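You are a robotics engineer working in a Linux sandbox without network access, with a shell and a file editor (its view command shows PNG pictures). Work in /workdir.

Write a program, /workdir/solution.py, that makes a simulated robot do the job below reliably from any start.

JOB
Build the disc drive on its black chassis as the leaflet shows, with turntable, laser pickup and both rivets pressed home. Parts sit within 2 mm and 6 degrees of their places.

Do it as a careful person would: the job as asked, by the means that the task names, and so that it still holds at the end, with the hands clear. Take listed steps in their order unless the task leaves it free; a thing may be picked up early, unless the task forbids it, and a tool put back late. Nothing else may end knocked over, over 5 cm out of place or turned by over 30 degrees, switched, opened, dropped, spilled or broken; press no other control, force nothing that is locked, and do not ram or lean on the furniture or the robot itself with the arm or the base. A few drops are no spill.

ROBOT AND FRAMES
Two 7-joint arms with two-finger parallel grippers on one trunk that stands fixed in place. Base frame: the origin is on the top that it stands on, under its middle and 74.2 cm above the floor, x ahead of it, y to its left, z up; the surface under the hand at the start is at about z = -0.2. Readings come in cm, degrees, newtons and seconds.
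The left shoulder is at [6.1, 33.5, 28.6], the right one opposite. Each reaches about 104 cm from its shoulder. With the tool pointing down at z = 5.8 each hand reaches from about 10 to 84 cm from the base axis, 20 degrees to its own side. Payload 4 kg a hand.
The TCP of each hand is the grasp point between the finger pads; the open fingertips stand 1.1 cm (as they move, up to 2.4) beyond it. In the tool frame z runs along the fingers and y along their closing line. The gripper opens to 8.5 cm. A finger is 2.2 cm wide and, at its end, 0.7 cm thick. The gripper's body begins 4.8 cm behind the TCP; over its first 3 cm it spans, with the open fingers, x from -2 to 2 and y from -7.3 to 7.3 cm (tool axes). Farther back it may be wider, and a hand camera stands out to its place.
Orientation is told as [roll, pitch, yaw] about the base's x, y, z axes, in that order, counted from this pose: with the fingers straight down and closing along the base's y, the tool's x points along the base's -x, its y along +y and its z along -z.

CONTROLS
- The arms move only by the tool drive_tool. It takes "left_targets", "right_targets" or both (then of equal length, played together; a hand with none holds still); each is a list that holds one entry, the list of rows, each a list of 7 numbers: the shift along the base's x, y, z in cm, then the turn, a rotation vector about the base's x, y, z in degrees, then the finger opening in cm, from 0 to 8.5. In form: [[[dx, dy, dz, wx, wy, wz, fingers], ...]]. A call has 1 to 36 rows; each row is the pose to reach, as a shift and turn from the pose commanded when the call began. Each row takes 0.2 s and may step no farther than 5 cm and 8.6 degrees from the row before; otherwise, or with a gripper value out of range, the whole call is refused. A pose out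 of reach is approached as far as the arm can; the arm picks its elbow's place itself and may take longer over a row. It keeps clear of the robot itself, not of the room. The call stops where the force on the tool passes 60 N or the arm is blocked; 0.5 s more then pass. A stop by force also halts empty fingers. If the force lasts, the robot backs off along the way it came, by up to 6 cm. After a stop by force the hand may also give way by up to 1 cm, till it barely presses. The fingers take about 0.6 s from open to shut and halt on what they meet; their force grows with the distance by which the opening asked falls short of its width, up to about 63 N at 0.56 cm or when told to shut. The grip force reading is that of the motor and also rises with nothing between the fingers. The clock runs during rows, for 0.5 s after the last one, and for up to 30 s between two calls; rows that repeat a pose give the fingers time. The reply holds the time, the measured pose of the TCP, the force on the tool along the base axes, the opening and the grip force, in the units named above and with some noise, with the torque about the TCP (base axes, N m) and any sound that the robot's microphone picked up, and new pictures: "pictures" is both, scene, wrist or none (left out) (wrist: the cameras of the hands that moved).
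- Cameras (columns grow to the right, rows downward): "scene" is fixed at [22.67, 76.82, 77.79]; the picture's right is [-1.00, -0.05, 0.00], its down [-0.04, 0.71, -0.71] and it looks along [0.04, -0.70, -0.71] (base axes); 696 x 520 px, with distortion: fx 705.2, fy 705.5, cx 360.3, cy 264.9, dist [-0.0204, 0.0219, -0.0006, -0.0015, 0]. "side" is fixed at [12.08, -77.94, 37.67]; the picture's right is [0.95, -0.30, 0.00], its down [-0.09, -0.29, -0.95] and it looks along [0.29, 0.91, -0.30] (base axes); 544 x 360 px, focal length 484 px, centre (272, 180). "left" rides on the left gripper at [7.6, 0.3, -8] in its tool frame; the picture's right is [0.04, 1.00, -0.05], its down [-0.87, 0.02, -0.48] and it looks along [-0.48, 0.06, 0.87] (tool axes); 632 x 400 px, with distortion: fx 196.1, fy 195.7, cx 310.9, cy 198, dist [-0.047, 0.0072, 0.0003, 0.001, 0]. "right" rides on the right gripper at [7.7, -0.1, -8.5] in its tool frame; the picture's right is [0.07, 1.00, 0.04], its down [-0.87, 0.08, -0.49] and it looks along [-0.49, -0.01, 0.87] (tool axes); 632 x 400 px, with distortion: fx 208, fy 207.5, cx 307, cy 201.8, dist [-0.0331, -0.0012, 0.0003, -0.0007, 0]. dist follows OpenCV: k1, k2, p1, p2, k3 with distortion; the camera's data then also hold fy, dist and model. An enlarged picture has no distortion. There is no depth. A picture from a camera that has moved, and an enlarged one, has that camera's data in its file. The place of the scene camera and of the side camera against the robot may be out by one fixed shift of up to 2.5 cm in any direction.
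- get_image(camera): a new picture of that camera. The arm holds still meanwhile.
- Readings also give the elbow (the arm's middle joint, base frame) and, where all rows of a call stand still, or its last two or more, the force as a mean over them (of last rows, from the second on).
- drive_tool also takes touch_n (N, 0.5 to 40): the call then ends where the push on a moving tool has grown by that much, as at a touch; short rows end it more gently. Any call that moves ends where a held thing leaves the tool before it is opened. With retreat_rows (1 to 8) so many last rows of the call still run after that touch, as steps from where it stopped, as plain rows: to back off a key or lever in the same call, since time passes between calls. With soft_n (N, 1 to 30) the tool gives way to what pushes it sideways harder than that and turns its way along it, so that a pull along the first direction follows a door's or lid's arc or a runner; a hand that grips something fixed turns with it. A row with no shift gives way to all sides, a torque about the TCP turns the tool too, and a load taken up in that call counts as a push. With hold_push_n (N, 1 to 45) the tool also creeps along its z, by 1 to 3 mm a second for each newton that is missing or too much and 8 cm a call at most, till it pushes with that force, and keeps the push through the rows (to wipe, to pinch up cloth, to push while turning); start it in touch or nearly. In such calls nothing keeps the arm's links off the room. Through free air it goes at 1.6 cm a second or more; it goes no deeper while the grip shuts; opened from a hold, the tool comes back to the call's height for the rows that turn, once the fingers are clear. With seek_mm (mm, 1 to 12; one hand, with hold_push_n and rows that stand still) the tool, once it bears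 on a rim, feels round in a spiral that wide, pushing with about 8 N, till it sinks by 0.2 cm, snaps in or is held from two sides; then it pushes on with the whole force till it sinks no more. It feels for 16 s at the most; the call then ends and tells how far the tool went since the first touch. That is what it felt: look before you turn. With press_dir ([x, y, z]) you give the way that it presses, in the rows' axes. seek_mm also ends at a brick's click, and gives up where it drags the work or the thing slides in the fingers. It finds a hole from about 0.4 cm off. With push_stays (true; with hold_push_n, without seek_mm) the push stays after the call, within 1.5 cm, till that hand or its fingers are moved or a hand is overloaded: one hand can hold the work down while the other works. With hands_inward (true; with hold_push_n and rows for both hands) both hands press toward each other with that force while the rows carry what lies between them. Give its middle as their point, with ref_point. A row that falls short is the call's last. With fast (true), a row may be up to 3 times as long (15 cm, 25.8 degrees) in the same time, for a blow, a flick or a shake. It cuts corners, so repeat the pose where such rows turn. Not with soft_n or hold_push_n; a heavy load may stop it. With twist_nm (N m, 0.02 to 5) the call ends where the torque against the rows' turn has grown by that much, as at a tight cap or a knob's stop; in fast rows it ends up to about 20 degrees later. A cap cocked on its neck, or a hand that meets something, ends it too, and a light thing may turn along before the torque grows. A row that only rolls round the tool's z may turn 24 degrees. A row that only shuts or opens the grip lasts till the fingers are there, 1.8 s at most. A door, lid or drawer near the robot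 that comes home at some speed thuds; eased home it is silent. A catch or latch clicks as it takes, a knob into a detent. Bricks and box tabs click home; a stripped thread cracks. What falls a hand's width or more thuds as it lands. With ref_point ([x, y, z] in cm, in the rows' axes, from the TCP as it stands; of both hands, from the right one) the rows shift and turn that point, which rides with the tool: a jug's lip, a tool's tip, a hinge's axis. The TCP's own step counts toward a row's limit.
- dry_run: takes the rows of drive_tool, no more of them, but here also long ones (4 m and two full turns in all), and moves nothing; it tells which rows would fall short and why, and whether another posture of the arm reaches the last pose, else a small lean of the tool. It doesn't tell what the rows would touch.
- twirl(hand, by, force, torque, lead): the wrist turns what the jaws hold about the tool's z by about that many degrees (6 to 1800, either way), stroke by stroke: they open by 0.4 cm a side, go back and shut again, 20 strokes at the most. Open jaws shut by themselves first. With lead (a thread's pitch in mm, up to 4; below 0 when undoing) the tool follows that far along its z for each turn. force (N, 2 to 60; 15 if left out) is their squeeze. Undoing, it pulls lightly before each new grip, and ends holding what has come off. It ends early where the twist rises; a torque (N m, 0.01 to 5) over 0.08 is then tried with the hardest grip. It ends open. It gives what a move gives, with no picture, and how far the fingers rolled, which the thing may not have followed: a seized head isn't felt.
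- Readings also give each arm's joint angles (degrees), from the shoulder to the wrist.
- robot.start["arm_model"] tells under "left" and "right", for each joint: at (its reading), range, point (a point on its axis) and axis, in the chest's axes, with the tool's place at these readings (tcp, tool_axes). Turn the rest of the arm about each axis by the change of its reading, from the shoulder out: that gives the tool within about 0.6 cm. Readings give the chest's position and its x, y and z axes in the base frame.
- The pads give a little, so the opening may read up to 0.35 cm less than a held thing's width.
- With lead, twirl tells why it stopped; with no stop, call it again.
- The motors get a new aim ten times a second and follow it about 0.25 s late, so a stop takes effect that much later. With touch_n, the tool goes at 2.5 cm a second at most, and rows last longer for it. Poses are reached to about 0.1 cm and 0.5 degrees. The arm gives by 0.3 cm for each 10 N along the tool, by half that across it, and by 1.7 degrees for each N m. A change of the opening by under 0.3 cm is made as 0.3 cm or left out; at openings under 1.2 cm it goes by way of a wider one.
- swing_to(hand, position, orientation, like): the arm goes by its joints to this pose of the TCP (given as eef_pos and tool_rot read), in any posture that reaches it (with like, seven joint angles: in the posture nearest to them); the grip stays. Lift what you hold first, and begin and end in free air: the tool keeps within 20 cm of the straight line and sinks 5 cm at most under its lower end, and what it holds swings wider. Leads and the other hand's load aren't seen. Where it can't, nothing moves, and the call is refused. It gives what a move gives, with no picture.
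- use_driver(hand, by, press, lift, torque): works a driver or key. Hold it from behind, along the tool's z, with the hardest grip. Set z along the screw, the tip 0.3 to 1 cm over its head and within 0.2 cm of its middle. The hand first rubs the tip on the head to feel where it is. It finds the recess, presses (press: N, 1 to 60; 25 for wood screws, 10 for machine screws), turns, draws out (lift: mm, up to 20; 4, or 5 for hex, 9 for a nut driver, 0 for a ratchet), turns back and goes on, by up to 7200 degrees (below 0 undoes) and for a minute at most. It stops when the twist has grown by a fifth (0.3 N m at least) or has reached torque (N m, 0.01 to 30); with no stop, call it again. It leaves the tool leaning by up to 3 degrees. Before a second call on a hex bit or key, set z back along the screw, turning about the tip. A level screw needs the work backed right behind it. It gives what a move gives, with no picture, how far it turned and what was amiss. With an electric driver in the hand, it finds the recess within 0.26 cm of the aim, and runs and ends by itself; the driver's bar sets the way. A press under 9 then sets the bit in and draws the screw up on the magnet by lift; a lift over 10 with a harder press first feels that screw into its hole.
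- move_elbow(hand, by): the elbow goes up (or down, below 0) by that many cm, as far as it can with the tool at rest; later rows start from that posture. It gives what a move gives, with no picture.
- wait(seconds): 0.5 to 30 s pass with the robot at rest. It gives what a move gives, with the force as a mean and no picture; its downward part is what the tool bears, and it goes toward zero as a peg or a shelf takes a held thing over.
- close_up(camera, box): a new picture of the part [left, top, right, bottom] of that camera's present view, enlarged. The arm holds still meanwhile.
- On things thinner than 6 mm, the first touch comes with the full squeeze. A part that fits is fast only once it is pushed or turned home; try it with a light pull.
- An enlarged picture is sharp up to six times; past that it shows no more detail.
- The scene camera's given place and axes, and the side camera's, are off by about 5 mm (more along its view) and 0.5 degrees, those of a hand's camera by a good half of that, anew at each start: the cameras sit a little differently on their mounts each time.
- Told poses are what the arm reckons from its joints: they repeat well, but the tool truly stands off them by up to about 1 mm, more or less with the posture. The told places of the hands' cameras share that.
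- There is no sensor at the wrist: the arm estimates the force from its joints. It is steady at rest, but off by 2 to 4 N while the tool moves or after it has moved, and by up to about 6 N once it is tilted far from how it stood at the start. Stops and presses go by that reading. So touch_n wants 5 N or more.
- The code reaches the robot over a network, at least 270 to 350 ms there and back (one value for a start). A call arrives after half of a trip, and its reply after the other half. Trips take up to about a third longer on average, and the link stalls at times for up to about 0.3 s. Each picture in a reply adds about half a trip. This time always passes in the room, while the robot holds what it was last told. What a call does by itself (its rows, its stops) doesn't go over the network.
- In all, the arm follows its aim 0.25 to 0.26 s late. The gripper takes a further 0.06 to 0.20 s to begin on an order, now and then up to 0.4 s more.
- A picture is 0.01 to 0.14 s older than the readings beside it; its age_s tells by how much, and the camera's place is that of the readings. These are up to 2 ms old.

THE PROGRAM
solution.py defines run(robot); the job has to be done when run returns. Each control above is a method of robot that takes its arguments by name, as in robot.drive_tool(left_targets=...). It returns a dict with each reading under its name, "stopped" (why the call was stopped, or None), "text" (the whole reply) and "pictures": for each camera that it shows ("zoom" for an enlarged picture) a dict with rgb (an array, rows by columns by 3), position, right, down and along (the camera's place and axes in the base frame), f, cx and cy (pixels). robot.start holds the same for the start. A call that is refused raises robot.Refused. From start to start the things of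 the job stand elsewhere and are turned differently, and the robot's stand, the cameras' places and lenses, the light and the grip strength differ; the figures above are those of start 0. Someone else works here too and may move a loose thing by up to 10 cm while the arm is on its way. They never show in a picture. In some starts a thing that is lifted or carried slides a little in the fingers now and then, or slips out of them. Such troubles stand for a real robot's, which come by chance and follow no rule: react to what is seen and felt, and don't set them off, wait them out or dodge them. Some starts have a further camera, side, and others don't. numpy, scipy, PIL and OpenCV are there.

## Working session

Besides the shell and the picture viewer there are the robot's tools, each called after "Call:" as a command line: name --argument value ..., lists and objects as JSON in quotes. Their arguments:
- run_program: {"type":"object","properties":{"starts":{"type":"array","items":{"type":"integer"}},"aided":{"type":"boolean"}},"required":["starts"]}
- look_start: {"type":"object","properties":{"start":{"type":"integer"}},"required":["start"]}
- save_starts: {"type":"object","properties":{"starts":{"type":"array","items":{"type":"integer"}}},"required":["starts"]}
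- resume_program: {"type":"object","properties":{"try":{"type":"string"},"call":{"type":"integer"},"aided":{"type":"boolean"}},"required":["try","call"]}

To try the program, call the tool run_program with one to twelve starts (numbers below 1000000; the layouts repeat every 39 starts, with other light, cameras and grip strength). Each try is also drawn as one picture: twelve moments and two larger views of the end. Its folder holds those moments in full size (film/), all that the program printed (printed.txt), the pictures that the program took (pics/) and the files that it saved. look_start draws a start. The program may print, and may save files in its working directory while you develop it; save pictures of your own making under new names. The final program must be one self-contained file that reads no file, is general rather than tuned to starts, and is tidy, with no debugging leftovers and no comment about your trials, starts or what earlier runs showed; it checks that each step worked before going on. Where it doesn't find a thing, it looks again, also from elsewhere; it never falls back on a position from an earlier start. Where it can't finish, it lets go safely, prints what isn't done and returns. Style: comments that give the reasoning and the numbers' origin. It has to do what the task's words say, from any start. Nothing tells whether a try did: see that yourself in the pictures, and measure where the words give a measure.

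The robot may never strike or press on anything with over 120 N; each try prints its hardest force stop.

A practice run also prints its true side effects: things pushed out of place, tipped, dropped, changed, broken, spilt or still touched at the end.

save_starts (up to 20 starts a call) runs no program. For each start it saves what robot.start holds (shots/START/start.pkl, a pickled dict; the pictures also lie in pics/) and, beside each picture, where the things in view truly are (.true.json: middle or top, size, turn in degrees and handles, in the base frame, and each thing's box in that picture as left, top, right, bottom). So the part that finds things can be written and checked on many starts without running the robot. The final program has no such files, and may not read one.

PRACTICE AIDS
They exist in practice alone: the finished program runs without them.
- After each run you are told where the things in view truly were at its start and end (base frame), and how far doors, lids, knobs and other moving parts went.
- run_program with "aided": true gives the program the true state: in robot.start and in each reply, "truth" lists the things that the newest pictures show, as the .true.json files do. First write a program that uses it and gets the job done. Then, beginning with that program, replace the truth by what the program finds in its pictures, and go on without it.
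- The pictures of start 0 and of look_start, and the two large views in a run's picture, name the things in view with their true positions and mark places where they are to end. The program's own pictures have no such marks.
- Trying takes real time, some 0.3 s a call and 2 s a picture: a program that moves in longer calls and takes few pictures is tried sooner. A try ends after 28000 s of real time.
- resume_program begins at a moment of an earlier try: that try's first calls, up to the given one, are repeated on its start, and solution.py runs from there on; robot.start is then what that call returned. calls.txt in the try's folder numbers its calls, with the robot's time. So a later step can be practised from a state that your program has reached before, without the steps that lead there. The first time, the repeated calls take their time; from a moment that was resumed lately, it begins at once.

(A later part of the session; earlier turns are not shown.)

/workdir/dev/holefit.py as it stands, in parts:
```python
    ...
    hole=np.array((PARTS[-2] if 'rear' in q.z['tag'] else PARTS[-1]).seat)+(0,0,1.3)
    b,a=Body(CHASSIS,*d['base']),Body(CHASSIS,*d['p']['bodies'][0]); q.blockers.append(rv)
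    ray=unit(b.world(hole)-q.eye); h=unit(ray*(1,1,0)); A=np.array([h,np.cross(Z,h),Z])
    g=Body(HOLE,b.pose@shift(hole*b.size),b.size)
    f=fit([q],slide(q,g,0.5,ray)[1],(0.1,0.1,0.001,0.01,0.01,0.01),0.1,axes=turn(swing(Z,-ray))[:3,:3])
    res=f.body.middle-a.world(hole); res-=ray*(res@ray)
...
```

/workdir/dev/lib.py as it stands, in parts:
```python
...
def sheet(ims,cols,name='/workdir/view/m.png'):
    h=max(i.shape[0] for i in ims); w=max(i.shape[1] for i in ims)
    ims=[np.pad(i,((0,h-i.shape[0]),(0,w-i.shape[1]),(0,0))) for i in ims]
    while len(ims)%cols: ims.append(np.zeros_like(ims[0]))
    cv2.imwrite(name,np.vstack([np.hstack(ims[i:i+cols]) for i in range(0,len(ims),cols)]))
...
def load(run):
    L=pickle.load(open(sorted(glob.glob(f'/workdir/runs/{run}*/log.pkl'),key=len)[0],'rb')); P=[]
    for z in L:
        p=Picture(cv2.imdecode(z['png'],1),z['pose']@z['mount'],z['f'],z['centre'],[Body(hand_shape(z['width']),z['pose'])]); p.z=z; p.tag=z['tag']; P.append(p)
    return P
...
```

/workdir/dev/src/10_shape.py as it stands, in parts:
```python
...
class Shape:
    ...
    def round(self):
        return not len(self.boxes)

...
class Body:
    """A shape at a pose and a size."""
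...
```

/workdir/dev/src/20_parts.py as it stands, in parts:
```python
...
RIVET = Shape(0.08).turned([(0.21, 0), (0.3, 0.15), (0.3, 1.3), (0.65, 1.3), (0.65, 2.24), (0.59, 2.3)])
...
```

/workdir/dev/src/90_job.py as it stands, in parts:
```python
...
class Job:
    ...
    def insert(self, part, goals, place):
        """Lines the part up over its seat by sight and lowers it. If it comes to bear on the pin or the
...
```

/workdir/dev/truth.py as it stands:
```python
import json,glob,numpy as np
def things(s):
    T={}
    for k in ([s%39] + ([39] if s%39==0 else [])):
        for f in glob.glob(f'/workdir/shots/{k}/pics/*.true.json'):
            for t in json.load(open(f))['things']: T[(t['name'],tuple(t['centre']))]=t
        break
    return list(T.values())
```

```bash
cd /workdir && sed -i 's/q.blockers.append(rv)/q.blockers=[rv]/' dev/holefit.py && python dev/holefit.py | awk '$4>60 && $6<60' | sed 's/lean //; s/gl //' 
```

```text
147 440 78 31 wide [ 0.15 -0.02  0.04] hole [ 0.14 -0.04  0.09] m 0.93 s 32 res 0.02 in 0.49
122 949 78 31 wide [ 0.08 -0.08  0.12] hole [ 0.13 -0.07  0.08] m 0.97 s 33 res 0.02 in 0.34
81 371 78 32 wide [0.15 0.02 0.06] hole [ 0.12 -0.03  0.08] m 0.97 s 36 res 0.05 in 0.62
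98 441 78 32 wide [0.09 0.06 0.02] hole [0.12 0.01 0.07] m 0.97 s 36 res 0.08 in 0.21
122 343 78 32 wide [ 0.14 -0.08  0.11] hole [ 0.17 -0.08  0.11] m 0.97 s 38 res 0.02 in 0.32
98 449 78 32 wide [0.17 0.08 0.04] hole [0.13 0.05 0.08] m 0.75 s 18 res 0.03 in 0.49
121 425 78 33 wide [ 0.19 -0.07  0.07] hole [ 0.17 -0.02  0.11] m 0.64 s 7 res 0.06 in 0.62
122 480 78 30 wide [ 0.11 -0.06  0.16] hole [ 0.12 -0.06  0.07] m 0.54 s 0 res 0.04 in 0.35
91 398 78 33 wide [ 0.12 -0.07  0.09] hole [ 0.15 -0.07  0.09] m 0.97 s 37 res 0.02 in 0.45
84 429 78 32 wide [0.09 0.08 0.07] hole [0.11 0.06 0.07] m 0.77 s 19 res 0.03 in 0.76
98 536 78 31 wide [0.06 0.05 0.03] hole [0.08 0.09 0.05] m 0.97 s 38 res 0.04 in 0.29
136 357 78 35 wide [ 0.04 -0.01  0.05] hole [ 0.05 -0.03  0.04] m 0.96 s 35 res 0.02 in 0.48
122 391 77 31 wide [ 0.14 -0.11  0.13] hole [ 0.15 -0.11  0.09] m 0.98 s 34 res 0.01 in 0.35
136 562 77 31 wide [ 0.07 -0.07  0.1 ] hole [ 0.14 -0.08  0.09] m 0.95 s 31 res 0.05 in 0.21
130 363 77 34 wide [0.07 0.05 0.02] hole [0.06 0.05 0.04] m 0.96 s 34 res 0.01 in 0.39
79 448 77 32 wide [ 0.11  0.03 -0.01] hole [0.05 0.   0.03] m 0.97 s 35 res 0.04 in 0.60
122 901 77 30 wide [ 0.09 -0.05  0.15] hole [ 0.13 -0.05  0.07] m 0.61 s 5 res 0.01 in 0.37
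125 414 77 31 wide [ 0.01 -0.05  0.13] hole [ 0.04 -0.06  0.03] m 0.81 s 28 res 0.03 in 0.84
89 407 77 33 wide [ 0.05 -0.03  0.07] hole [0.07 0.01 0.05] m 0.91 s 31 res 0.05 in 0.83
79 496 77 32 wide [0.1  0.05 0.07] hole [0.1  0.03 0.06] m 0.98 s 33 res 0.02 in 0.53
118 429 77 31 wide [ 0.08 -0.05  0.02] hole [ 0.08 -0.09  0.05] m 0.94 s 37 res 0.04 in 0.61
81 406 77 32 wide [0.1  0.06 0.1 ] hole [0.13 0.05 0.08] m 0.85 s 28 res 0.02 in 0.66
118 382 77 31 wide [ 0.14 -0.12  0.03] hole [ 0.09 -0.09  0.06] m 0.77 s 18 res 0.04 in 0.80
88 358 77 32 wide [0.07 0.01 0.04] hole [ 0.04 -0.01  0.02] m 0.78 s 20 res 0.04 in 0.66
87 370 77 33 wide [0.03 0.09 0.05] hole [0.06 0.09 0.04] m 0.96 s 38 res 0.01 in 0.35
121 453 72 28 wide [ 0.15 -0.09  0.13] hole [ 0.17 -0.07  0.09] m 0.72 s 13 res 0.02 in 0.67
98 476 72 26 wide [0.17 0.04 0.05] hole [0.14 0.   0.07] m 0.97 s 36 res 0.04 in 0.41
125 359 72 28 wide [ 0.08 -0.05  0.02] hole [ 0.09 -0.05  0.05] m 0.96 s 41 res 0.02 in -0.21
102 452 72 29 wide [ 0.11 -0.06  0.03] hole [ 0.07 -0.07  0.04] m 0.96 s 34 res 0.03 in -0.07
124 351 72 28 wide [ 0.25 -0.1   0.  ] hole [ 0.19 -0.1   0.1 ] m 0.70 s 11 res 0.01 in 0.02
98 693 72 28 wide [0.23 0.   0.11] hole [0.17 0.01 0.09] m 0.87 s 32 res 0.07 in 0.43
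136 456 72 27 wide [-0.11 -0.04  0.35] hole [0.09 0.06 0.05] m 0.95 s 36 res 0.10 in 0.33
98 594 71 26 wide [0.1  0.08 0.09] hole [0.07 0.08 0.03] m 0.61 s 5 res 0.05 in 0.50
130 397 71 29 wide [ 0.17 -0.    0.07] hole [0.13 0.   0.07] m 0.80 s 21 res 0.04 in 0.34
136 418 71 29 wide [0.07 0.01 0.02] hole [0.06 0.   0.03] m 0.96 s 34 res 0.01 in 0.47
147 483 71 28 wide [0.06 0.08 0.02] hole [0.38 0.26 0.2 ] m 0.74 s 12 res 0.41 in 0.06
117 337 71 29 wide [ 0.13 -0.03  0.03] hole [ 0.1  -0.02  0.05] m 0.65 s 9 res 0.02 in 0.79
131 426 71 27 wide [ 0.03  0.01 -0.02] hole [ 0.3  -0.06  0.16] m 0.78 s 17 res 0.33 in 0.18
136 500 66 23 wide [-0.11 -0.04  0.35] hole [0.11 0.07 0.05] m 0.70 s 12 res 0.14 in 0.40
98 550 66 22 wide [0.1  0.11 0.09] hole [-0.2   0.37 -0.08] m 0.30 s -22 res 0.43 in 0.23
124 409 65 23 wide [-0.    0.08  0.15] hole [0.18 0.05 0.08] m 0.73 s 11 res 0.14 in 0.16
```

```bash
cd /workdir
python - <<'E'
import glob,re,collections
S=collections.defaultdict(list)
for r in sorted(glob.glob('/workdir/runs/019_*/log.txt')):
    part=None
    for l in open(r,errors='ignore'):
        if l.startswith('=='): part=l.split()[-2]
        if l.startswith('plan'): lean=float(l.split()[5])
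        if l.startswith('chassis'):
            a=l.split(); S[part].append((round(float(a[2])),float(a[1]),round(lean),r.split('start')[1][:-8]))
for k,v in S.items():
    v.sort(); print(k,len(v),v[:3] if k!='rivet' else ' '.join('%d/%.2f/%d/%s'%x for x in v))
E
```

```text
gear 24 [(249, 0.62, 0, '87'), (256, 0.79, 30, '87'), (263, 0.63, 0, '124')]
pulley 12 [(238, 0.59, 0, '131'), (268, 0.63, 0, '87'), (349, 0.67, 0, '124')]
damper 61 [(197, 0.62, 0, '121'), (235, 0.71, 0, '124'), (249, 0.59, 15, '125')]
frame 13 [(176, 0.73, 0, '117'), (194, 0.65, 0, '125'), (267, 0.66, 0, '121')]
turntable 12 [(382, 0.73, 30, '124'), (384, 0.67, 15, '125'), (452, 0.65, 0, '87')]
pickup 12 [(288, 0.67, 0, '117'), (417, 0.72, 0, '124'), (450, 0.68, 15, '131')]
bridge 12 [(323, 0.61, 0, '122'), (400, 0.7, 15, '131'), (406, 0.65, 0, '87')]
clamper 12 [(395, 0.66, 0, '130'), (455, 0.69, 0, '87'), (463, 0.6, 0, '122')]
rivet 61 -15/0.39/66/124 -14/0.41/66/124 9/0.46/72/136 13/0.47/66/136 14/0.49/60/122 30/0.49/78/121 40/0.53/60/122 59/0.53/72/124 59/0.53/72/124 67/0.52/78/122 71/0.54/78/122 74/0.53/78/136 77/0.55/78/122 77/0.57/72/125 86/0.54/78/122 89/0.58/78/122 90/0.58/72/125 94/0.56/72/117 94/0.67/72/98 99/0.62/78/147 107/0.69/66/98 110/0.60/78/87 113/0.57/78/122 114/0.69/66/98 116/0.71/66/98 132/0.55/78/136 139/0.61/78/136 144/0.57/78/118 147/0.57/78/136 152/0.62/78/130 155/0.71/78/98 164/0.70/72/98 174/0.63/72/136 202/0.51/30/122 206/0.60/72/98 260/0.62/78/118 268/0.61/72/122 271/0.55/36/122 274/0.62/72/131 286/0.57/30/122 286/0.63/72/131 289/0.57/30/122 296/0.57/30/122 296/0.57/36/122 309/0.61/36/131 310/0.60/78/125 314/0.64/72/131 319/0.67/72/130 320/0.59/30/122 333/0.61/72/122 350/0.62/72/122 354/0.66/72/121 366/0.63/72/122 387/0.58/42/117 394/0.65/72/147 416/0.66/72/147 418/0.63/0/122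 424/0.63/0/122 505/0.61/0/124 528/0.63/18/131 582/0.71/36/98
```

```bash
cd /workdir && sed -i 's/slide(q,g,0.5,ray)/slide(q,g,0.25,ray)/' dev/holefit.py && python dev/holefit.py | awk '$6<80' | sed 's/lean //; s/gl //' | awk '{for(i=1;i<=NF;i++) if($i=="res" && $(i+1)>0.08) print}'; dev/span 019_start87 384 413 190 | grep -av '^inspect\|^in hand'
```

```text
136 456 72 27 wide [-0.11 -0.04  0.35] hole [0.09 0.06 0.05] m 0.95 s 36 res 0.10 in 0.33
136 500 66 23 wide [-0.11 -0.04  0.35] hole [0.11 0.07 0.05] m 0.70 s 12 res 0.14 in 0.40
98 550 66 22 wide [0.1  0.11 0.09] hole [-0.14 -0.15 -0.06] m 0.25 s -25 res 0.38 in 0.23
124 409 65 23 wide [-0.    0.08  0.15] hole [0.18 0.05 0.08] m 0.73 s 11 res 0.14 in 0.16
98 726 35 2 wide [ 0.01 -0.18  0.04] hole [0. 0. 0.] m 0.00 s 0 res 0.18 in 0.35
  #384 r 4 {'hold_push_n': 32 } [40.99 -1 9.78] [-1.2 -0.7 110.1] F [0.7 0 26.6] w 0 29.8  {'heard': 'snap'}
pressed [-0.12 -0.17 -0.03 1.09 -0.92 0.12] 32
  #385 r 3  [40.88 -0.98 10.14] [0.1 -0.3 110.1] F [0.8 0.1 -1] w 0 31.3  
  #386 r 3  [40.99 -0.96 13.17] [0 -0.3 110.1] F [-0.3 -0.3 -1.3] w 0 31.1  
behold 0.69 0.95 52.44 [0 0 -0.05 1.62 -1.76 0]
== front rivet 0
  #388 r 7  [18.09 -17.82 10.46] [10.9 19.1 121.6] F [-1.4 -0.2 -2.2] w 8.51 0  
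  #390 r 12  [25.02 -21.47 11.06] [19.3 11.1 61.8] F [-1 0.1 -0.9] w 8.51 0.1  
lies [20.16 -24.16 0.35] 88.93 0.03
plan True 35.77 left 46.93 41.97 0.73
  #392 l 1  [38.57 65.44 35.98] [0 0.2 -134.7] F [-0.3 1 0.2] w 1.77 0.1  
  #393 r 15  [38.64 -65.37 36.01] [0 0.1 134.8] F [0.7 0.8 -1.4] w 8.51 0.1  
  #394 l 17  [47.84 10.98 15.75] [20 10.4 131.8] F [0.6 0.5 2.1] w 1.77 0.1  
  #395 l 12  [20.88 -22.37 4.61] [0.3 47.3 68.3] F [-0.4 -0.5 1.8] w 1.77 0.1  
  #396 l move_ 1 {'by': 10.02879565565403} [20.89 -22.44 4.57] [0.2 47.1 68.1] F [0.3 0 1.8] w 1.77 0  
before grip 0.24 0.28 -29.64 [-0.01 0.37 -0.01 0 0 0.45]
TROUBLE the front rivet isn't where it was
  #398 l 1  [20.91 -22.43 4.56] [0.2 47 68.1] F [0.3 0 2] w 2.28 0.1  
  #399 l 2  [20.84 -22.51 7.54] [0.3 47.1 68.2] F [0.5 0.4 2.7] w 2.28 0  
== front rivet 1
  #400 l 5  [22.12 -18.06 11.48] [-11.6 19.3 58.1] F [-1.9 -0.2 2] w 8.51 0.1  
scan [20.16 -24.16 0.57] (7 True) 1s [('front rivet' [20.8 -24.2 0.3])]
  #402 l 1  [22.9 -18.2 9.07] [-11.3 18.9 58.3] F [0 0 2.4] w 8.51 0  
  #404 l 7  [21.5 -21.29 10.64] [-0.3 -0.1 89.9] F [3.1 0.8 0.4] w 8.51 0  
  #405 l move_ 1 {'by': 5.164934169265194} [21.49 -21.26 10.63] [-0.1 -0.1 90] F [0.6 0.9 1.2] w 8.51 0.1  
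lies [20.79 -24.17 0.35] 92.51 -0.01
plan False 17.77 left 6.5 6 0
  #407 l 1  [21.47 -21.34 10.61] [-0.1 -0.2 90] F [1.2 2.2 1.8] w 3.29 0.1  
  #408 l 10  [20.55 -23.26 6.03] [3.2 -4.1 143.1] F [0 1.2 1.7] w 3.29 0  
  #409 l move_ 1 {'by': 15.146525092359148} [20.56 -23.26 6.06] [3.3 -4.1 143.1] F [0.1 1.2 1.7] w 3.29 0.1  
  #410 l 3  [20.56 -23.25 6.05] [3.2 -4.1 143.1] F [0 1.2 1.6] w 3.29 0  
  #411 l move_ 1 {'by': 15.050283257673527} [20.56 -23.25 6.05] [3.2 -4.1 143.1] F [0 1.2 1.8] w 3.29 0.2  
  #412 l 3  [20.56 -23.25 6.05] [3.2 -4.1 143.1] F [0.2 1.2 1.6] w 3.29 0.1  
  #413 l move_ 1 {'by': 15.050283257673527} [20.56 -23.26 6.05] [3.2 -4.1 143.1] F [0.1 1.3 1.8] w 3.29 0.1  
TROUBLE the left hand found no way to its goal
```

```bash
cd /workdir && dev/lg 019_start87 | awk '/^== front rivet 2/{p=1} /^  #/{n=$1; last=$0} p&&/^(==|lies|plan|gripped|TROUBLE|before)/{if(/TROUBLE/)print last; print $0, n}' | sed "s/ [0-9]*\/[0-9]*s / /" | cut -c1-190
```

```text
== front rivet 2 #414
lies [20.79 -24.09 0.3] 90.48 -0.03 #480
plan False 18.29 right 27 12 0 #480
before grip 0.19 0.21 -65.63 [-0.1 -0.24 -0.01 0 0 0.21] #487
  #487 r drive 16  [20.95 -24.17 4.84] [0.6 -27 158.6] F [-0.8 -0.5 -1.1] w 3.31 0 q [-3 35 -15 136 -9 32 -23]  
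TROUBLE the front rivet isn't where it was #487
== front rivet 3 #490
lies [20.16 -24.16 0.33] 89.55 0.02 #495
plan False 16.18 right 17.55 18 0 #495
before grip 0.73 0.94 70.98 [0.03 0.07 -0.04 0 0 0.06] #499
  #502 r drive 8 {'touch_n': 7} [20.38 -23.65 3.17] [0 -17.4 -111.9] F [0 0.3 1.2] w 1.77 0.1 q [37 33 -10 142 29 24 -7] TOUCH 
TROUBLE the fingers didn't get down to the front rivet #502
== front rivet 4 #504
lies [20.11 -24.09 0.33] 89.2 0.01 #510
plan False 16.18 right 23.2 6 0 #510
before grip 0.72 0.93 68.08 [0.07 0.01 -0.05 -0.03 0.01 -0.04] #514
  #517 r drive 8 {'touch_n': 7} [20.51 -23.27 3.2] [0.1 -23.1 -112] F [-1.8 0.4 1.2] w 1.79 0 q [55 35 10 137 5 28 16] TOUCH 
TROUBLE the fingers didn't get down to the front rivet #517
== front rivet 5 #519
lies [20.11 -24.17 0.33] 90.47 0.01 #529
plan False 17.77 right 18.47 18 0 #529
before grip 0.73 0.92 68.99 [0.06 0.08 -0.06 0.02 -0.01 -0.05] #533
  #536 r drive 8 {'touch_n': 7} [20.46 -23.46 3.17] [0 -18.5 -111.8] F [-1.1 0.1 0.4] w 1.79 0 q [32 34 -17 140 35 28 -14] TOUCH 
TROUBLE the fingers didn't get down to the front rivet #536
== front rivet 6 #538
lies [20.12 -24.1 0.33] 88.84 0.02 #544
plan True 40.67 left 46.84 41.97 0.73 #544
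before grip 0.69 0.83 26.39 [0.41 0.15 -0.09 0.01 -0.01 0.08] #553
gripped 1.3 0.92 0.6 #559
gripped 1.3 0.87 0.0 #562
gripped 1.3 0.55 0.0 #565
  #567 l drive 5 {'touch_n': 7} [20.96 -22.18 1.81] [0.2 47.1 68.1] F [-1.9 0.9 5.8] w 1.77 0.1 q [21 71 -54 111 147 9 -72]  
TROUBLE the fingers missed the front rivet #567
== front rivet 7 #569
lies [20.11 -25.98 0.29] 88.95 -0.02 #572
plan False 16.58 left 7.05 6 0 #572
  #582 l move_ 1 {'by': 16.93635255529624} [21.74 -25.84 5.9] [7.6 -8.4 140.7] F [1 0 1.9] w 2.23 0 q [97 78 85 64 95 -100 -175]  
TROUBLE the left hand found no way to its goal #582
== front rivet 8 #583
lies [20.21 -25.91 0.25] 91.35 -0.09 #649
plan False 15.81 left 4.65 6 0 #649
  #657 l move_ 1 {'by': 17.275872637459685} [22.03 -25.27 6.22] [7 -8.1 141.8] F [1.7 1 0.8] w 2.28 0 q [98 78 87 66 95 -100 -175]  
TROUBLE the left hand found no way to its goal #657
== front rivet 9 #658
lies [20.24 -25.93 0.26] 92.29 -0.1 #663
plan False 17.91 left 9.71 12 0 #663
  #671 l move_ 1 {'by': 16.14061560975314} [21.99 -25.25 6.27] [9.4 -10.7 141.9] F [0 2 0.4] w 2.28 0.1 q [95 78 84 64 94 -101 -175]  
TROUBLE the left hand found no way to its goal #671
== front rivet 10 #672
lies [20.2 -25.89 0.27] 92.38 -0.09 #677
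plan False 15.22 left 3.62 6 0 #677
  #685 l move_ 1 {'by': 17.991361323090437} [21.94 -25.12 6.14] [6.7 -7.9 141.9] F [1.5 1.1 0.8] w 2.23 0.1 q [98 79 89 66 93 -101 -175]  
TROUBLE the left hand found no way to its goal #685
```

```bash
cd /workdir && dev/lg 019_start87 | grep -a '^  #\(39[2-9]\|40[0-9]\) ' | sed 's/ F .* q / q /' | cut -c1-140; python - <<'E'
exec(open('/workdir/dev/lib.py').read())
P=load('019_start87'); ims=[]
for p in P:
    if p.z['n'] in (389,391,397,403,406,480,487,499,553):
        im=cv2.resize((255*(p.rgb[...,::-1]/255)**0.7).astype(np.uint8),(420,266),interpolation=cv2.INTER_CUBIC); k=420/p.rgb.shape[1]
        for q in p.z.get('px',[]):
            for u in np.rint((q.astype(float)+.5)*k-.5).astype(int): im[u[1]:u[1]+1,u[0]:u[0]+1]=(255,0,255)
        cv2.putText(im,str(p.z['n']),(2,11),0,0.4,(0,0,255),1); ims.append(im)
        b=p.z.get('bodies'); print(p.z['n'],b and (Body(RIVET,*b[0]).middle,b[0][0][:3,2]))
sheet(ims,3)
E
```

```text
  #392 697/875s l drive 1  [38.57 65.44 35.98] [0 0.2 -134.7] q [-28 20 26 72 -9 88 7]  
  #393 702/878s r drive 15  [38.64 -65.37 36.01] [0 0.1 134.8] q [-39 20 7 72 -2 87 2]  
  #394 707/880s l drive 17  [47.84 10.98 15.75] [20 10.4 131.8] q [3 34 -14 95 -17 55 44]  
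  #395 711/883s l drive 12  [20.88 -22.37 4.61] [0.3 47.3 68.3] q [22 65 -51 111 -13 -5 83]  
  #396 716/885s l move_ 1 {'by': 10.02879565565403} [20.89 -22.44 4.57] [0.2 47.1 68.1] q [48 50 -9 112 73 -32 -20]  
  #398 718/887s l drive 1  [20.91 -22.43 4.56] [0.2 47 68.1] q [48 50 -9 112 73 -32 -20]  
  #399 720/888s l drive 2  [20.84 -22.51 7.54] [0.3 47.1 68.2] q [47 46 -11 112 79 -31 -26]  
  #400 722/889s l drive 5  [22.12 -18.06 11.48] [-11.6 19.3 58.1] q [84 33 24 108 128 -28 -82]  
  #402 724/891s l drive 1  [22.9 -18.2 9.07] [-11.3 18.9 58.3] q [81 36 22 108 125 -26 -78]  
  #404 727/893s l drive 7  [21.5 -21.29 10.64] [-0.3 -0.1 89.9] q [98 52 48 78 140 -67 -136]  
  #405 729/894s l move_ 1 {'by': 5.164934169265194} [21.49 -21.26 10.63] [-0.1 -0.1 90] q [83 45 18 77 165 -59 -153]  
  #407 742/912s l drive 1  [21.47 -21.34 10.61] [-0.1 -0.2 90] q [83 45 18 77 165 -59 -153]  
  #408 745/914s l drive 10  [20.55 -23.26 6.03] [3.2 -4.1 143.1] q [104 72 78 74 107 -88 -175]  
  #409 746/915s l move_ 1 {'by': 15.146525092359148} [20.56 -23.26 6.06] [3.3 -4.1 143.1] q [104 72 78 74 107 -88 -175]  
389 (array([ 20.16, -24.16,   0.35]), array([0.38, 0.93, 0.02]))
391 (array([ 20.16, -24.16,   0.35]), array([0.38, 0.93, 0.02]))
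397 (array([ 20.14, -23.78,   0.34]), array([0.37, 0.93, 0.02]))
403 (array([ 20.79, -24.17,   0.35]), array([ 0.36,  0.93, -0.04]))
406 (array([ 20.79, -24.17,   0.35]), array([ 0.36,  0.93, -0.04]))
```

View /workdir/view/m.png

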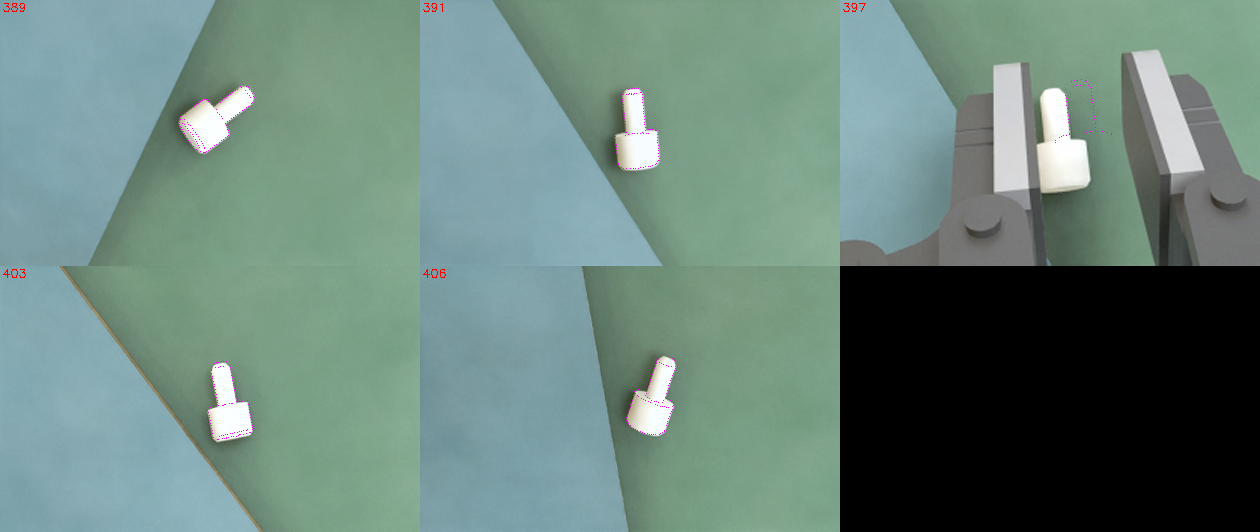

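```bash
cd /workdir && cat dev/src/60_setup.py; for r in runs/019_*; do echo $(basename $r | cut -c10-) $(dev/lg $(basename $r) | grep -a '^lay_out' | tail -2 | cut -c9- | sed 's/\] \[[^]]*\]$/]  |/'); done; python -c "
import sys; sys.path.insert(0,'dev')
from truth import things
print([(t['name'],t['centre'],t['yaw'],t['size']) for t in things(87) if 'rivet' in t['name'] or 'chassis' in t['name'] or 'board' in t['name']])"
```

```text
# ------------------------------------------------------------------------------------------------
# Setting up: the chassis, the cameras' mounts and the leaflet
# ------------------------------------------------------------------------------------------------

def find_chassis(room):
    """Looks over the top ahead of the robot, then to its sides. One picture can't tell size from
    distance, so for now the chassis is taken to lie on a board on a top at z = -0.3."""
    for y in (-8, 25, -40, 5):
        point = np.array([33, y, BOARD_THICK - 0.3])
        room.view_from(point, 52)
        picture = room.see(point, 26)
        view = picture.facing(point, 40, 3.5, Z)
        _, body = max((slide(view, Body(CHASSIS, shift(point) @ turn(yaw * Z), size), 28)
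                       for yaw in range(0, 180, 4) for size in np.arange(0.88, 1.13, 0.03)), key=lambda entry: entry[0])
        found = best_of(locate(picture, body.at(body.pose @ turn(yaw * Z)), 1.5, 7) for yaw in (0, 180))
        if found.match > 0.4 and found.score > 100:
            return found.body.scaled((picture.eye[2] - point[2]) / (picture.eye[2] - found.body.pose[2, 3]), picture.eye)
    raise Trouble('the chassis is nowhere to be seen')


def sight_pads(arm):
    """Where the middle of the shut pads' pale sides is in the camera's own frame."""
    arm.fingers(0)
    for _ in range(3):
        picture = arm.look(apply(arm.pose, np.mean(PLATES.bounds, 0)), 2.4)
        picture.blockers = []
        plates = Body(PLATES, arm.pose)
        normal = arm.pose[:3, 0]
        _, plates = slide(picture.facing(plates.middle, 3.8, 25, normal), plates, 1.5, normal)
        found = fit([picture], plates, (0.5, 0.5, 0.5, 0.3, 0.3, 0.3), 0.15)
        if found.match > 0.4:
            return apply(inv(picture.camera), found.body.middle)
        arm.straight(moved(arm.pose, turned=-20 * np.sign(arm.joints[6]) * arm.roll_sense * Z))    # other light
    raise Trouble("the %s camera doesn't show the fingers" % arm.side)


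def nudged(pose, x):
    return pose @ shift(x[:3]) @ turn(x[3:6])


def calibrate(room, arm, pads):
    """Finds how a camera really sits on its hand, along with the chassis's pose and size.

    They are right when views of the chassis from several sides agree and the pads show where they are.
    The black chassis also serves as a grey card for the camera's colour cast.
    """
    chassis, views, greys = room.things['chassis'], [], []
    # Views side by side give the size, turned and leaning ones the mount. The later ones are spares.
    for along, spin, lean in (-5, -50, 0), (5, -50, 0), (0, 60, 0), (0, 60, 0.5), (5, 0, 0), (-5, 0, 0), (0, -90, 0.3):
        if len(views) == 4:
            break
        toward = unit(lean * unit((chassis.middle - arm.shoulder) * (1, 1, 0)) - Z) if lean else None
        try:
            room.view_from(chassis.world((along, 0, 3)), 25, [arm], toward, spin=spin * np.sign(-arm.shoulder[1]))
        except Trouble:
            continue
        picture = room.see(chassis.middle, 9, 'chassis')
        found = locate(picture, chassis, 1.5, 11)
        if found.match > 0.45:
            views.append((arm.pose, found.body.at(inv(picture.camera) @ found.body.pose)))
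            greys.append(unit(picture.colour(picture.project(found.body.world(np.c_[3 * circle(40) + (3, 0), [FLOOR] * 40])))))
    if len(views) < 3:
        raise Trouble("the %s camera doesn't show the chassis clearly" % arm.side)

    def misfit(x):
        mount = nudged(arm.told_mount, x[7:])
        seen = [change(nudged(chassis.pose, x), tool @ mount @ body.scaled(x[6] / body.size, 0).pose) for tool, body in views]
        return np.r_[np.ravel(np.divide(seen, (0.03, 0.03, 0.03, 0.1, 0.1, 0.06))),      # how far views scatter
                     (apply(mount, pads) - np.mean(PLATES.bounds, 0)) / 0.012,
                     turn_of(nudged(chassis.pose, x) @ turn(-heading(chassis.pose[:3, 0]) * Z))[:2] / 0.1,    # it lies level
                     x[7:] / 0.35]                                                       # a mount's told error

    x = least_squares(misfit, np.r_[np.zeros(6), chassis.size, np.zeros(6)], loss='soft_l1', f_scale=2).x
    dbg('calibration', misfit(x), x[7:])
    arm.mount = nudged(arm.told_mount, x[7:])
    arm.doubt = max(np.sqrt(np.mean(misfit(x) ** 2)) - 1, 0)
    arm.gains = np.mean(greys, 0).max() / np.mean(greys, 0)
    lay_out(room, Body(CHASSIS, nudged(chassis.pose, x), x[6]))


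def lay_out(room, chassis):
    """Notes the chassis, and what goes with it: the board under it and the top under that."""
    pose = moved(chassis.pose, turned=swing(chassis.axis, Z))
    room.things.update(chassis=chassis.at(pose), board=Body(BOARD, pose, chassis.size),
                       block=Body(BLOCK, pose, chassis.size), outskirts=Body(OUTSKIRTS, pose))
    room.table = pose[2, 3] - BOARD_THICK * chassis.size


def behind_board(room):
    """The pose of a leaflet that leans back right behind the middle of the board."""
    board = room.things['board']
    return board.pose @ shift((0, BOARD.bounds[1][1] + 2, room.table - board.pose[2, 3])) @ turn(LEAFLET_LEAN * X)


def find_leaflet(room):
    """The leaflet topples at a touch. Unless it is found, the whole strip behind the board stays barred."""
    guess = Body(LEAFLET, behind_board(room))
    for distance, steepness in (45, 0.6), (38, 1.2), (48, 2):
        try:
            room.view_from(guess.middle, distance, toward=-unit(guess.axis + steepness * Z))
        except Trouble:
            continue
        picture = room.see(guess.middle, 28)
        view = picture.facing(guess.middle, 42, 3.5, guess.axis)
        _, body = max((slide(view, Body(LEAFLET, moved(guess.pose, turned=yaw * Z), size), 18, guess.axis)
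                       for yaw in range(-6, 7, 2) for size in np.arange(0.88, 1.13, 0.015)), key=lambda entry: entry[0])
        found = fit([picture], body, (2, 2, 2, 0.3, 0.3, 2), 0.6)
        if found.rim > 0.45 and found.score > 30:
            body = found.body.scaled((picture.eye[2] - room.table) / (picture.eye[2] - found.body.pose[2, 3]), picture.eye)
            room.things['leaflet'] = Body(LEAFLET_BULK, body.pose, body.size)
            return


def set_up(room):
    pads = {}
    for arm in reversed(room.arms):
        arm.limber_up()
        pads[arm] = sight_pads(arm)
        arm.opening = WIDEST
    room.arm = room.arms[1]
    room.park()
    room.arm = room.arms[0]
    lay_out(room, find_chassis(room))
    room.things['leaflet'] = Body(LEAFLET_STRIP, behind_board(room))
    for arm in sorted(room.arms, key=lambda arm: arm is not room.arm):
        calibrate(room, arm, pads[arm])
    find_leaflet(room)
117 [33.78 4.29 0.63] -84.01 1.08 [-0.19 0.16 -0.32 0.23 -0.06 -0.05] | [33.73 4.24 0.64] -83.97 1.08 [0.18 0.02 0.35 -0.18 0.17 -0.02] |
118 [33.94 -9.09 -0.15] -94.09 0.95 [0.25 -0.01 0.25 -0.2 0.06 -0.02] | [33.89 -9.13 -0.19] -94.07 0.95 [0.05 -0.12 0 0.17 -0.09 -0.35] |
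121 [32.49 -0.26 0.04] -88.28 0.94 [0.15 0.08 0.05 -0.29 -0.07 0.17] | [32.52 -0.27 0.03] -88.31 0.94 [-0.15 0.01 -0.08 0.32 0.12 -0.25] |
122 [30.44 -3.1 0.05] -94.16 0.96 [0.33 0.45 0.19 0.04 -0.28 0.07] | [30.5 -3.16 0.17] -93.9 0.95 [0.5 0 -0.11 0 0.22 -0.24] |
124 [36.05 2.15 0.74] -95.78 1.05 [0.44 -0.37 -0.5 0.35 0.13 0.19] | [36.13 2.33 0.76] -95.64 1.05 [-0.03 0.4 -0.35 -0.2 0.15 0.24] |
125 [35.78 -1.66 0.36] -84.81 1.04 [-0.32 0.02 0.86 -0.07 0.29 -0.2] | [35.76 -1.72 0.38] -84.75 1.04 [-0.04 -0.01 0.41 0.02 0.43 -0.14] |
130 [33.86 -8.39 0.72] -89.75 0.94 [-0.3 0.02 -0.07 -0.17 -0.17 0.16] | [33.86 -8.4 0.62] -89.57 0.95 [-0.39 -0.31 0.34 0.04 0.44 0.18] |
131 [31.62 -4.76 0.02] -96.83 1.04 [0.12 -0.01 -0.23 -0.09 0.17 -0.08] | [31.66 -4.89 -0.14] -96.65 1.04 [0.4 -0.07 0.37 0.13 0.29 -0.24] |
136 [34.68 -13.69 0.52] -90.85 0.96 [-0.06 -0.52 0.06 -0.11 0.11 0] | [34.75 -13.72 0.24] -90.64 0.97 [0.13 0.15 -0.28 0.24 -0.01 0.12] |
147 [34.47 3.65 0.6] -84.25 0.96 [0.06 -0.09 0.32 0.05 0.07 0.16] | [34.5 3.68 0.65] -84.33 0.96 [0.05 0.17 0.14 -0.02 -0.12 -0.21] |
87 [35.86 -1.24 0.45] -85.12 1.01 [-0.1 -0.13 0.17 0.17 -0.17 -0.01] | [35.88 -0.92 0.57] -84.62 1 [0.26 -0.49 -0.49 0.37 -0.42 0.09] |
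98 [34.81 3.85 -0.12] -91.37 1.01 [0 0.11 0.03 -0.38 0.02 -0.34] | [34.81 3.87 -0.25] -91.6 1.01 [0.22 -0.26 0.24 -0.08 -0.11 -0.23] |
[('push rivet', [25.1, 1.5, 1.2], 17.0, [1.3, 1.3, 2.3]), ('push rivet', [20.2, -24.1, 0.3], -112.0, [1.3, 1.3, 2.3]), ('drive chassis', [35.9, -1.3, 3.6], -85.0, [22.6, 14.7, 6.0]), ('teal job board', [34.9, -1.3, 1.0], -85.0, [58.5, 29.8, 2.6])]
```

```bash
cd /workdir && python - <<'E'
import glob,re,numpy as np
for r in sorted(glob.glob('/workdir/runs/01[689]_*/log.txt')):
    t=open(r,errors='ignore').read(); Q={'l':[],'r':[]}
    for m in re.finditer(r'  #(\d+) \S+ ([lr]) .* q (\[[^\]]*\])',t): Q[m.group(2)].append([int(m.group(1))]+eval(m.group(3)))
    cal=[round(float(np.sqrt(np.mean(np.square(eval(x))))),1) for x in re.findall(r'calibration (\[[^\]]*\])',t)]
    s=r.split('runs/')[1][:-8].replace('_start',':')+' rms %s'%cal
    for h in 'rl':
        q=np.array(Q[h]); q0=q[0]; q=q[q[:,0]>40]; i=q[:,6].argmin()
        s+=' | %s flip%d q6min %d#%d |q5|%d |q7|%d'%(h,q0[2]<0,q[i,6],q[i,0],abs(q[:,5]).max(),abs(q[:,7]).max())
    print(s)
E
```

```text
016:102 rms [0.5, 0.7] | r flip0 q6min 7#536 |q5|81 |q7|158 | l flip0 q6min 19#132 |q5|66 |q7|161
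016:84 rms [0.5, 0.6] | r flip0 q6min 11#228 |q5|44 |q7|156 | l flip0 q6min 8#63 |q5|68 |q7|153
016:88 rms [0.4, 0.6] | r flip0 q6min 16#400 |q5|44 |q7|154 | l flip0 q6min 7#55 |q5|38 |q7|134
018:101 rms [0.8, 0.7] | r flip0 q6min 18#147 |q5|38 |q7|145 | l flip0 q6min 60#45 |q5|29 |q7|84
018:107 rms [0.5, 0.6] | r flip0 q6min 20#237 |q5|22 |q7|136 | l flip0 q6min 17#214 |q5|48 |q7|143
018:108 rms [0.7, 0.6] | r flip0 q6min 22#194 |q5|66 |q7|150 | l flip0 q6min 10#116 |q5|24 |q7|134
018:79 rms [0.6, 0.6] | r flip0 q6min 16#206 |q5|33 |q7|156 | l flip0 q6min 11#419 |q5|47 |q7|161
018:80 rms [0.6, 0.6] | r flip0 q6min 21#210 |q5|37 |q7|156 | l flip0 q6min 19#164 |q5|41 |q7|154
018:81 rms [0.6, 0.6] | r flip0 q6min 22#223 |q5|50 |q7|160 | l flip0 q6min 32#391 |q5|27 |q7|142Traceback (most recent call last):
  File "<stdin>", line 8, in <module>
ValueError: attempt to get argmin of an empty sequence
```

```bash
cd /workdir && cat > dev/joints.py <<'E'
import glob,re,sys,numpy as np
for r in sorted(glob.glob('/workdir/runs/%s*/log.txt'%sys.argv[1])):
    t=open(r,errors='ignore').read(); Q={'l':[],'r':[]}
    for m in re.finditer(r'  #(\d+) \S+ ([lr]) .* q (\[[^\]]*\])',t): Q[m.group(2)].append([int(m.group(1))]+eval(m.group(3)))
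    cal=[round(float(np.sqrt(np.mean(np.square(eval(x))))),1) for x in re.findall(r'calibration (\[[^\]]*\])',t)]
    s=r.split('start')[1][:-8]+' rms %s'%cal
    for h in 'rl':
        q=np.array(Q[h]); q0=q[0]; i=q[:,6].argmin()
        s+=' | %s flip%d q6min %d#%d q5 %d q7 %d'%(h,q0[2]<0,q[i,6],q[i,0],abs(q[:,5]).max(),abs(q[3:,7]).max())
    print(s)
E
python dev/joints.py 019; dev/lg 019_start87 | grep -a '^calib' | tail -1; dev/lg 019_start87 | grep -a '^  #[0-9]* [^ ]* l ' | head -22 | sed 's/ F .* q / q /; s/ [0-9]*\/[0-9]*s / /' | cut -c1-130
```

```text
117 rms [0.6, 0.6] | r flip0 q6min 18#136 q5 40 q7 139 | l flip0 q6min 12#311 q5 48 q7 157
118 rms [0.6, 0.9] | r flip0 q6min 10#282 q5 43 q7 155 | l flip0 q6min 10#32 q5 46 q7 147
121 rms [0.5, 0.5] | r flip0 q6min 13#381 q5 75 q7 143 | l flip0 q6min 16#100 q5 48 q7 160
122 rms [0.7, 0.7] | r flip0 q6min 11#180 q5 48 q7 156 | l flip0 q6min 13#1121 q5 81 q7 162
124 rms [0.9, 0.6] | r flip0 q6min 12#19 q5 51 q7 155 | l flip0 q6min 10#119 q5 48 q7 146
125 rms [0.6, 0.6] | r flip0 q6min 15#273 q5 41 q7 155 | l flip0 q6min 17#323 q5 83 q7 157
130 rms [0.6, 0.8] | r flip1 q6min 15#117 q5 38 q7 147 | l flip0 q6min 29#230 q5 65 q7 161
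131 rms [0.8, 0.7] | r flip0 q6min 11#143 q5 47 q7 151 | l flip0 q6min 18#315 q5 77 q7 146
136 rms [1.1, 0.7] | r flip0 q6min 4#194 q5 51 q7 154 | l flip0 q6min 6#21 q5 80 q7 163
147 rms [0.6, 0.7] | r flip0 q6min 22#212 q5 65 q7 156 | l flip0 q6min 10#123 q5 49 q7 143
87 rms [0.5, 2.3] | r flip0 q6min 10#308 q5 61 q7 146 | l flip0 q6min -118#467 q5 170 q7 176
98 rms [0.6, 0.8] | r flip0 q6min 11#286 q5 64 q7 160 | l flip0 q6min 15#538 q5 63 q7 159
calibration [-0.4 0.31 -1.01 -0.85 3.32 0.42 -1.54 -0.89 0.75 2.34 2.03 -1.99 -0.31 -1.93 -1.74 1.99 0.15 -0.8 6.85 6.06 2.29 -0.5 -2.53 3.56 -1.38 -0.32 -0.3 3.09 3.25 -1.29 0.16 -1.67 -1.26 -0.94 -0.39] [-0.45 0.06 -0.58 -0.44 -0.33 -0.14]
  #1 l drive 1  [43.41 46.6 35.96] [-0.1 0 0.1] q [24 16 61 85 -14 87 -143]  
  #2 l drive 9  [47.39 48.05 36.01] [-0.3 -0.1 -71.5] q [8 20 43 76 -13 88 -75]  
  #3 l drive 1  [47.38 48.02 36.02] [-0.2 -0.1 -71.9] q [8 20 43 76 -13 88 -74]  
  #9 l drive 8  [38.51 65.56 36.03] [0.3 -0.1 -135.2] q [-24 21 33 72 -12 89 11]  
  #23 l drive 16  [33.89 5.47 18.93] [0.2 -0.1 179.8] q [47 19 4 107 -1 54 -42]  
  #25 l drive 3  [34.68 -4.55 18.83] [-0.1 0 179.8] q [55 28 4 91 -2 60 -49]  
  #27 l drive 12  [37.56 0.36 18.9] [0.1 0.1 90] q [33 27 -17 94 9 58 35]  
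  #29 l drive 15  [29.4 0.47 16.7] [7.4 19.7 -173.1] q [78 15 14 122 24 30 -90]  
  #30 l drive 6  [26.75 0.85 16] [22.9 16.8 -139.3] q [104 17 34 130 36 24 -142]  
  #32 l drive 5  [34.68 -3.72 36.4] [20.3 47.1 -133.1] q [112 26 46 89 33 73 -117]  
  #33 l move_ 1 {'by': 2.5075881174023635} [34.68 -3.68 36.4] [20.5 47.3 -133] q [101 23 27 89 40 78 -124]  
  #35 l drive 9  [40.78 18 33.61] [-11.2 18.6 -121.9] q [61 19 34 84 8 89 -88]  
  #37 l drive 4  [32.6 29.06 32.23] [-19.2 -11 -118.1] q [36 12 38 96 -6 96 -56]  
  #39 l drive 9  [21.7 -1.84 33.63] [-11.2 19 -121.7] q [87 25 26 73 0 102 -121]  
  #41 l drive 5  [42.43 -0.02 33.69] [-11.5 19 -121.9] q [62 39 27 50 0 107 -97]  
  #43 l drive 3  [44.17 -4.78 34.5] [-0.2 0.1 -120] q [55 32 23 56 -12 93 -96]  
  #45 l drive 5  [23.24 -6.77 34.48] [-0.2 0.1 -119.9] q [80 17 19 79 -5 84 -120]  
  #47 l drive 4  [24.97 -24.69 34.52] [0 0.2 -120.2] q [76 46 19 30 -14 105 -126]  
  #49 l drive 15  [36.99 24.18 11.28] [-11.4 18.8 -121.8] q [55 29 30 119 7 45 -92]  
  #51 l drive 3  [37.32 28.51 12.63] [-0.1 0.1 -120.2] q [20 17 15 125 -7 37 -59]  
  #54 l drive 11  [38.56 65.44 36] [0 0.2 -134.7] q [-27 20 26 72 -9 88 7]  
  #392 l drive 1  [38.57 65.44 35.98] [0 0.2 -134.7] q [-28 20 26 72 -9 88 7]  
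```

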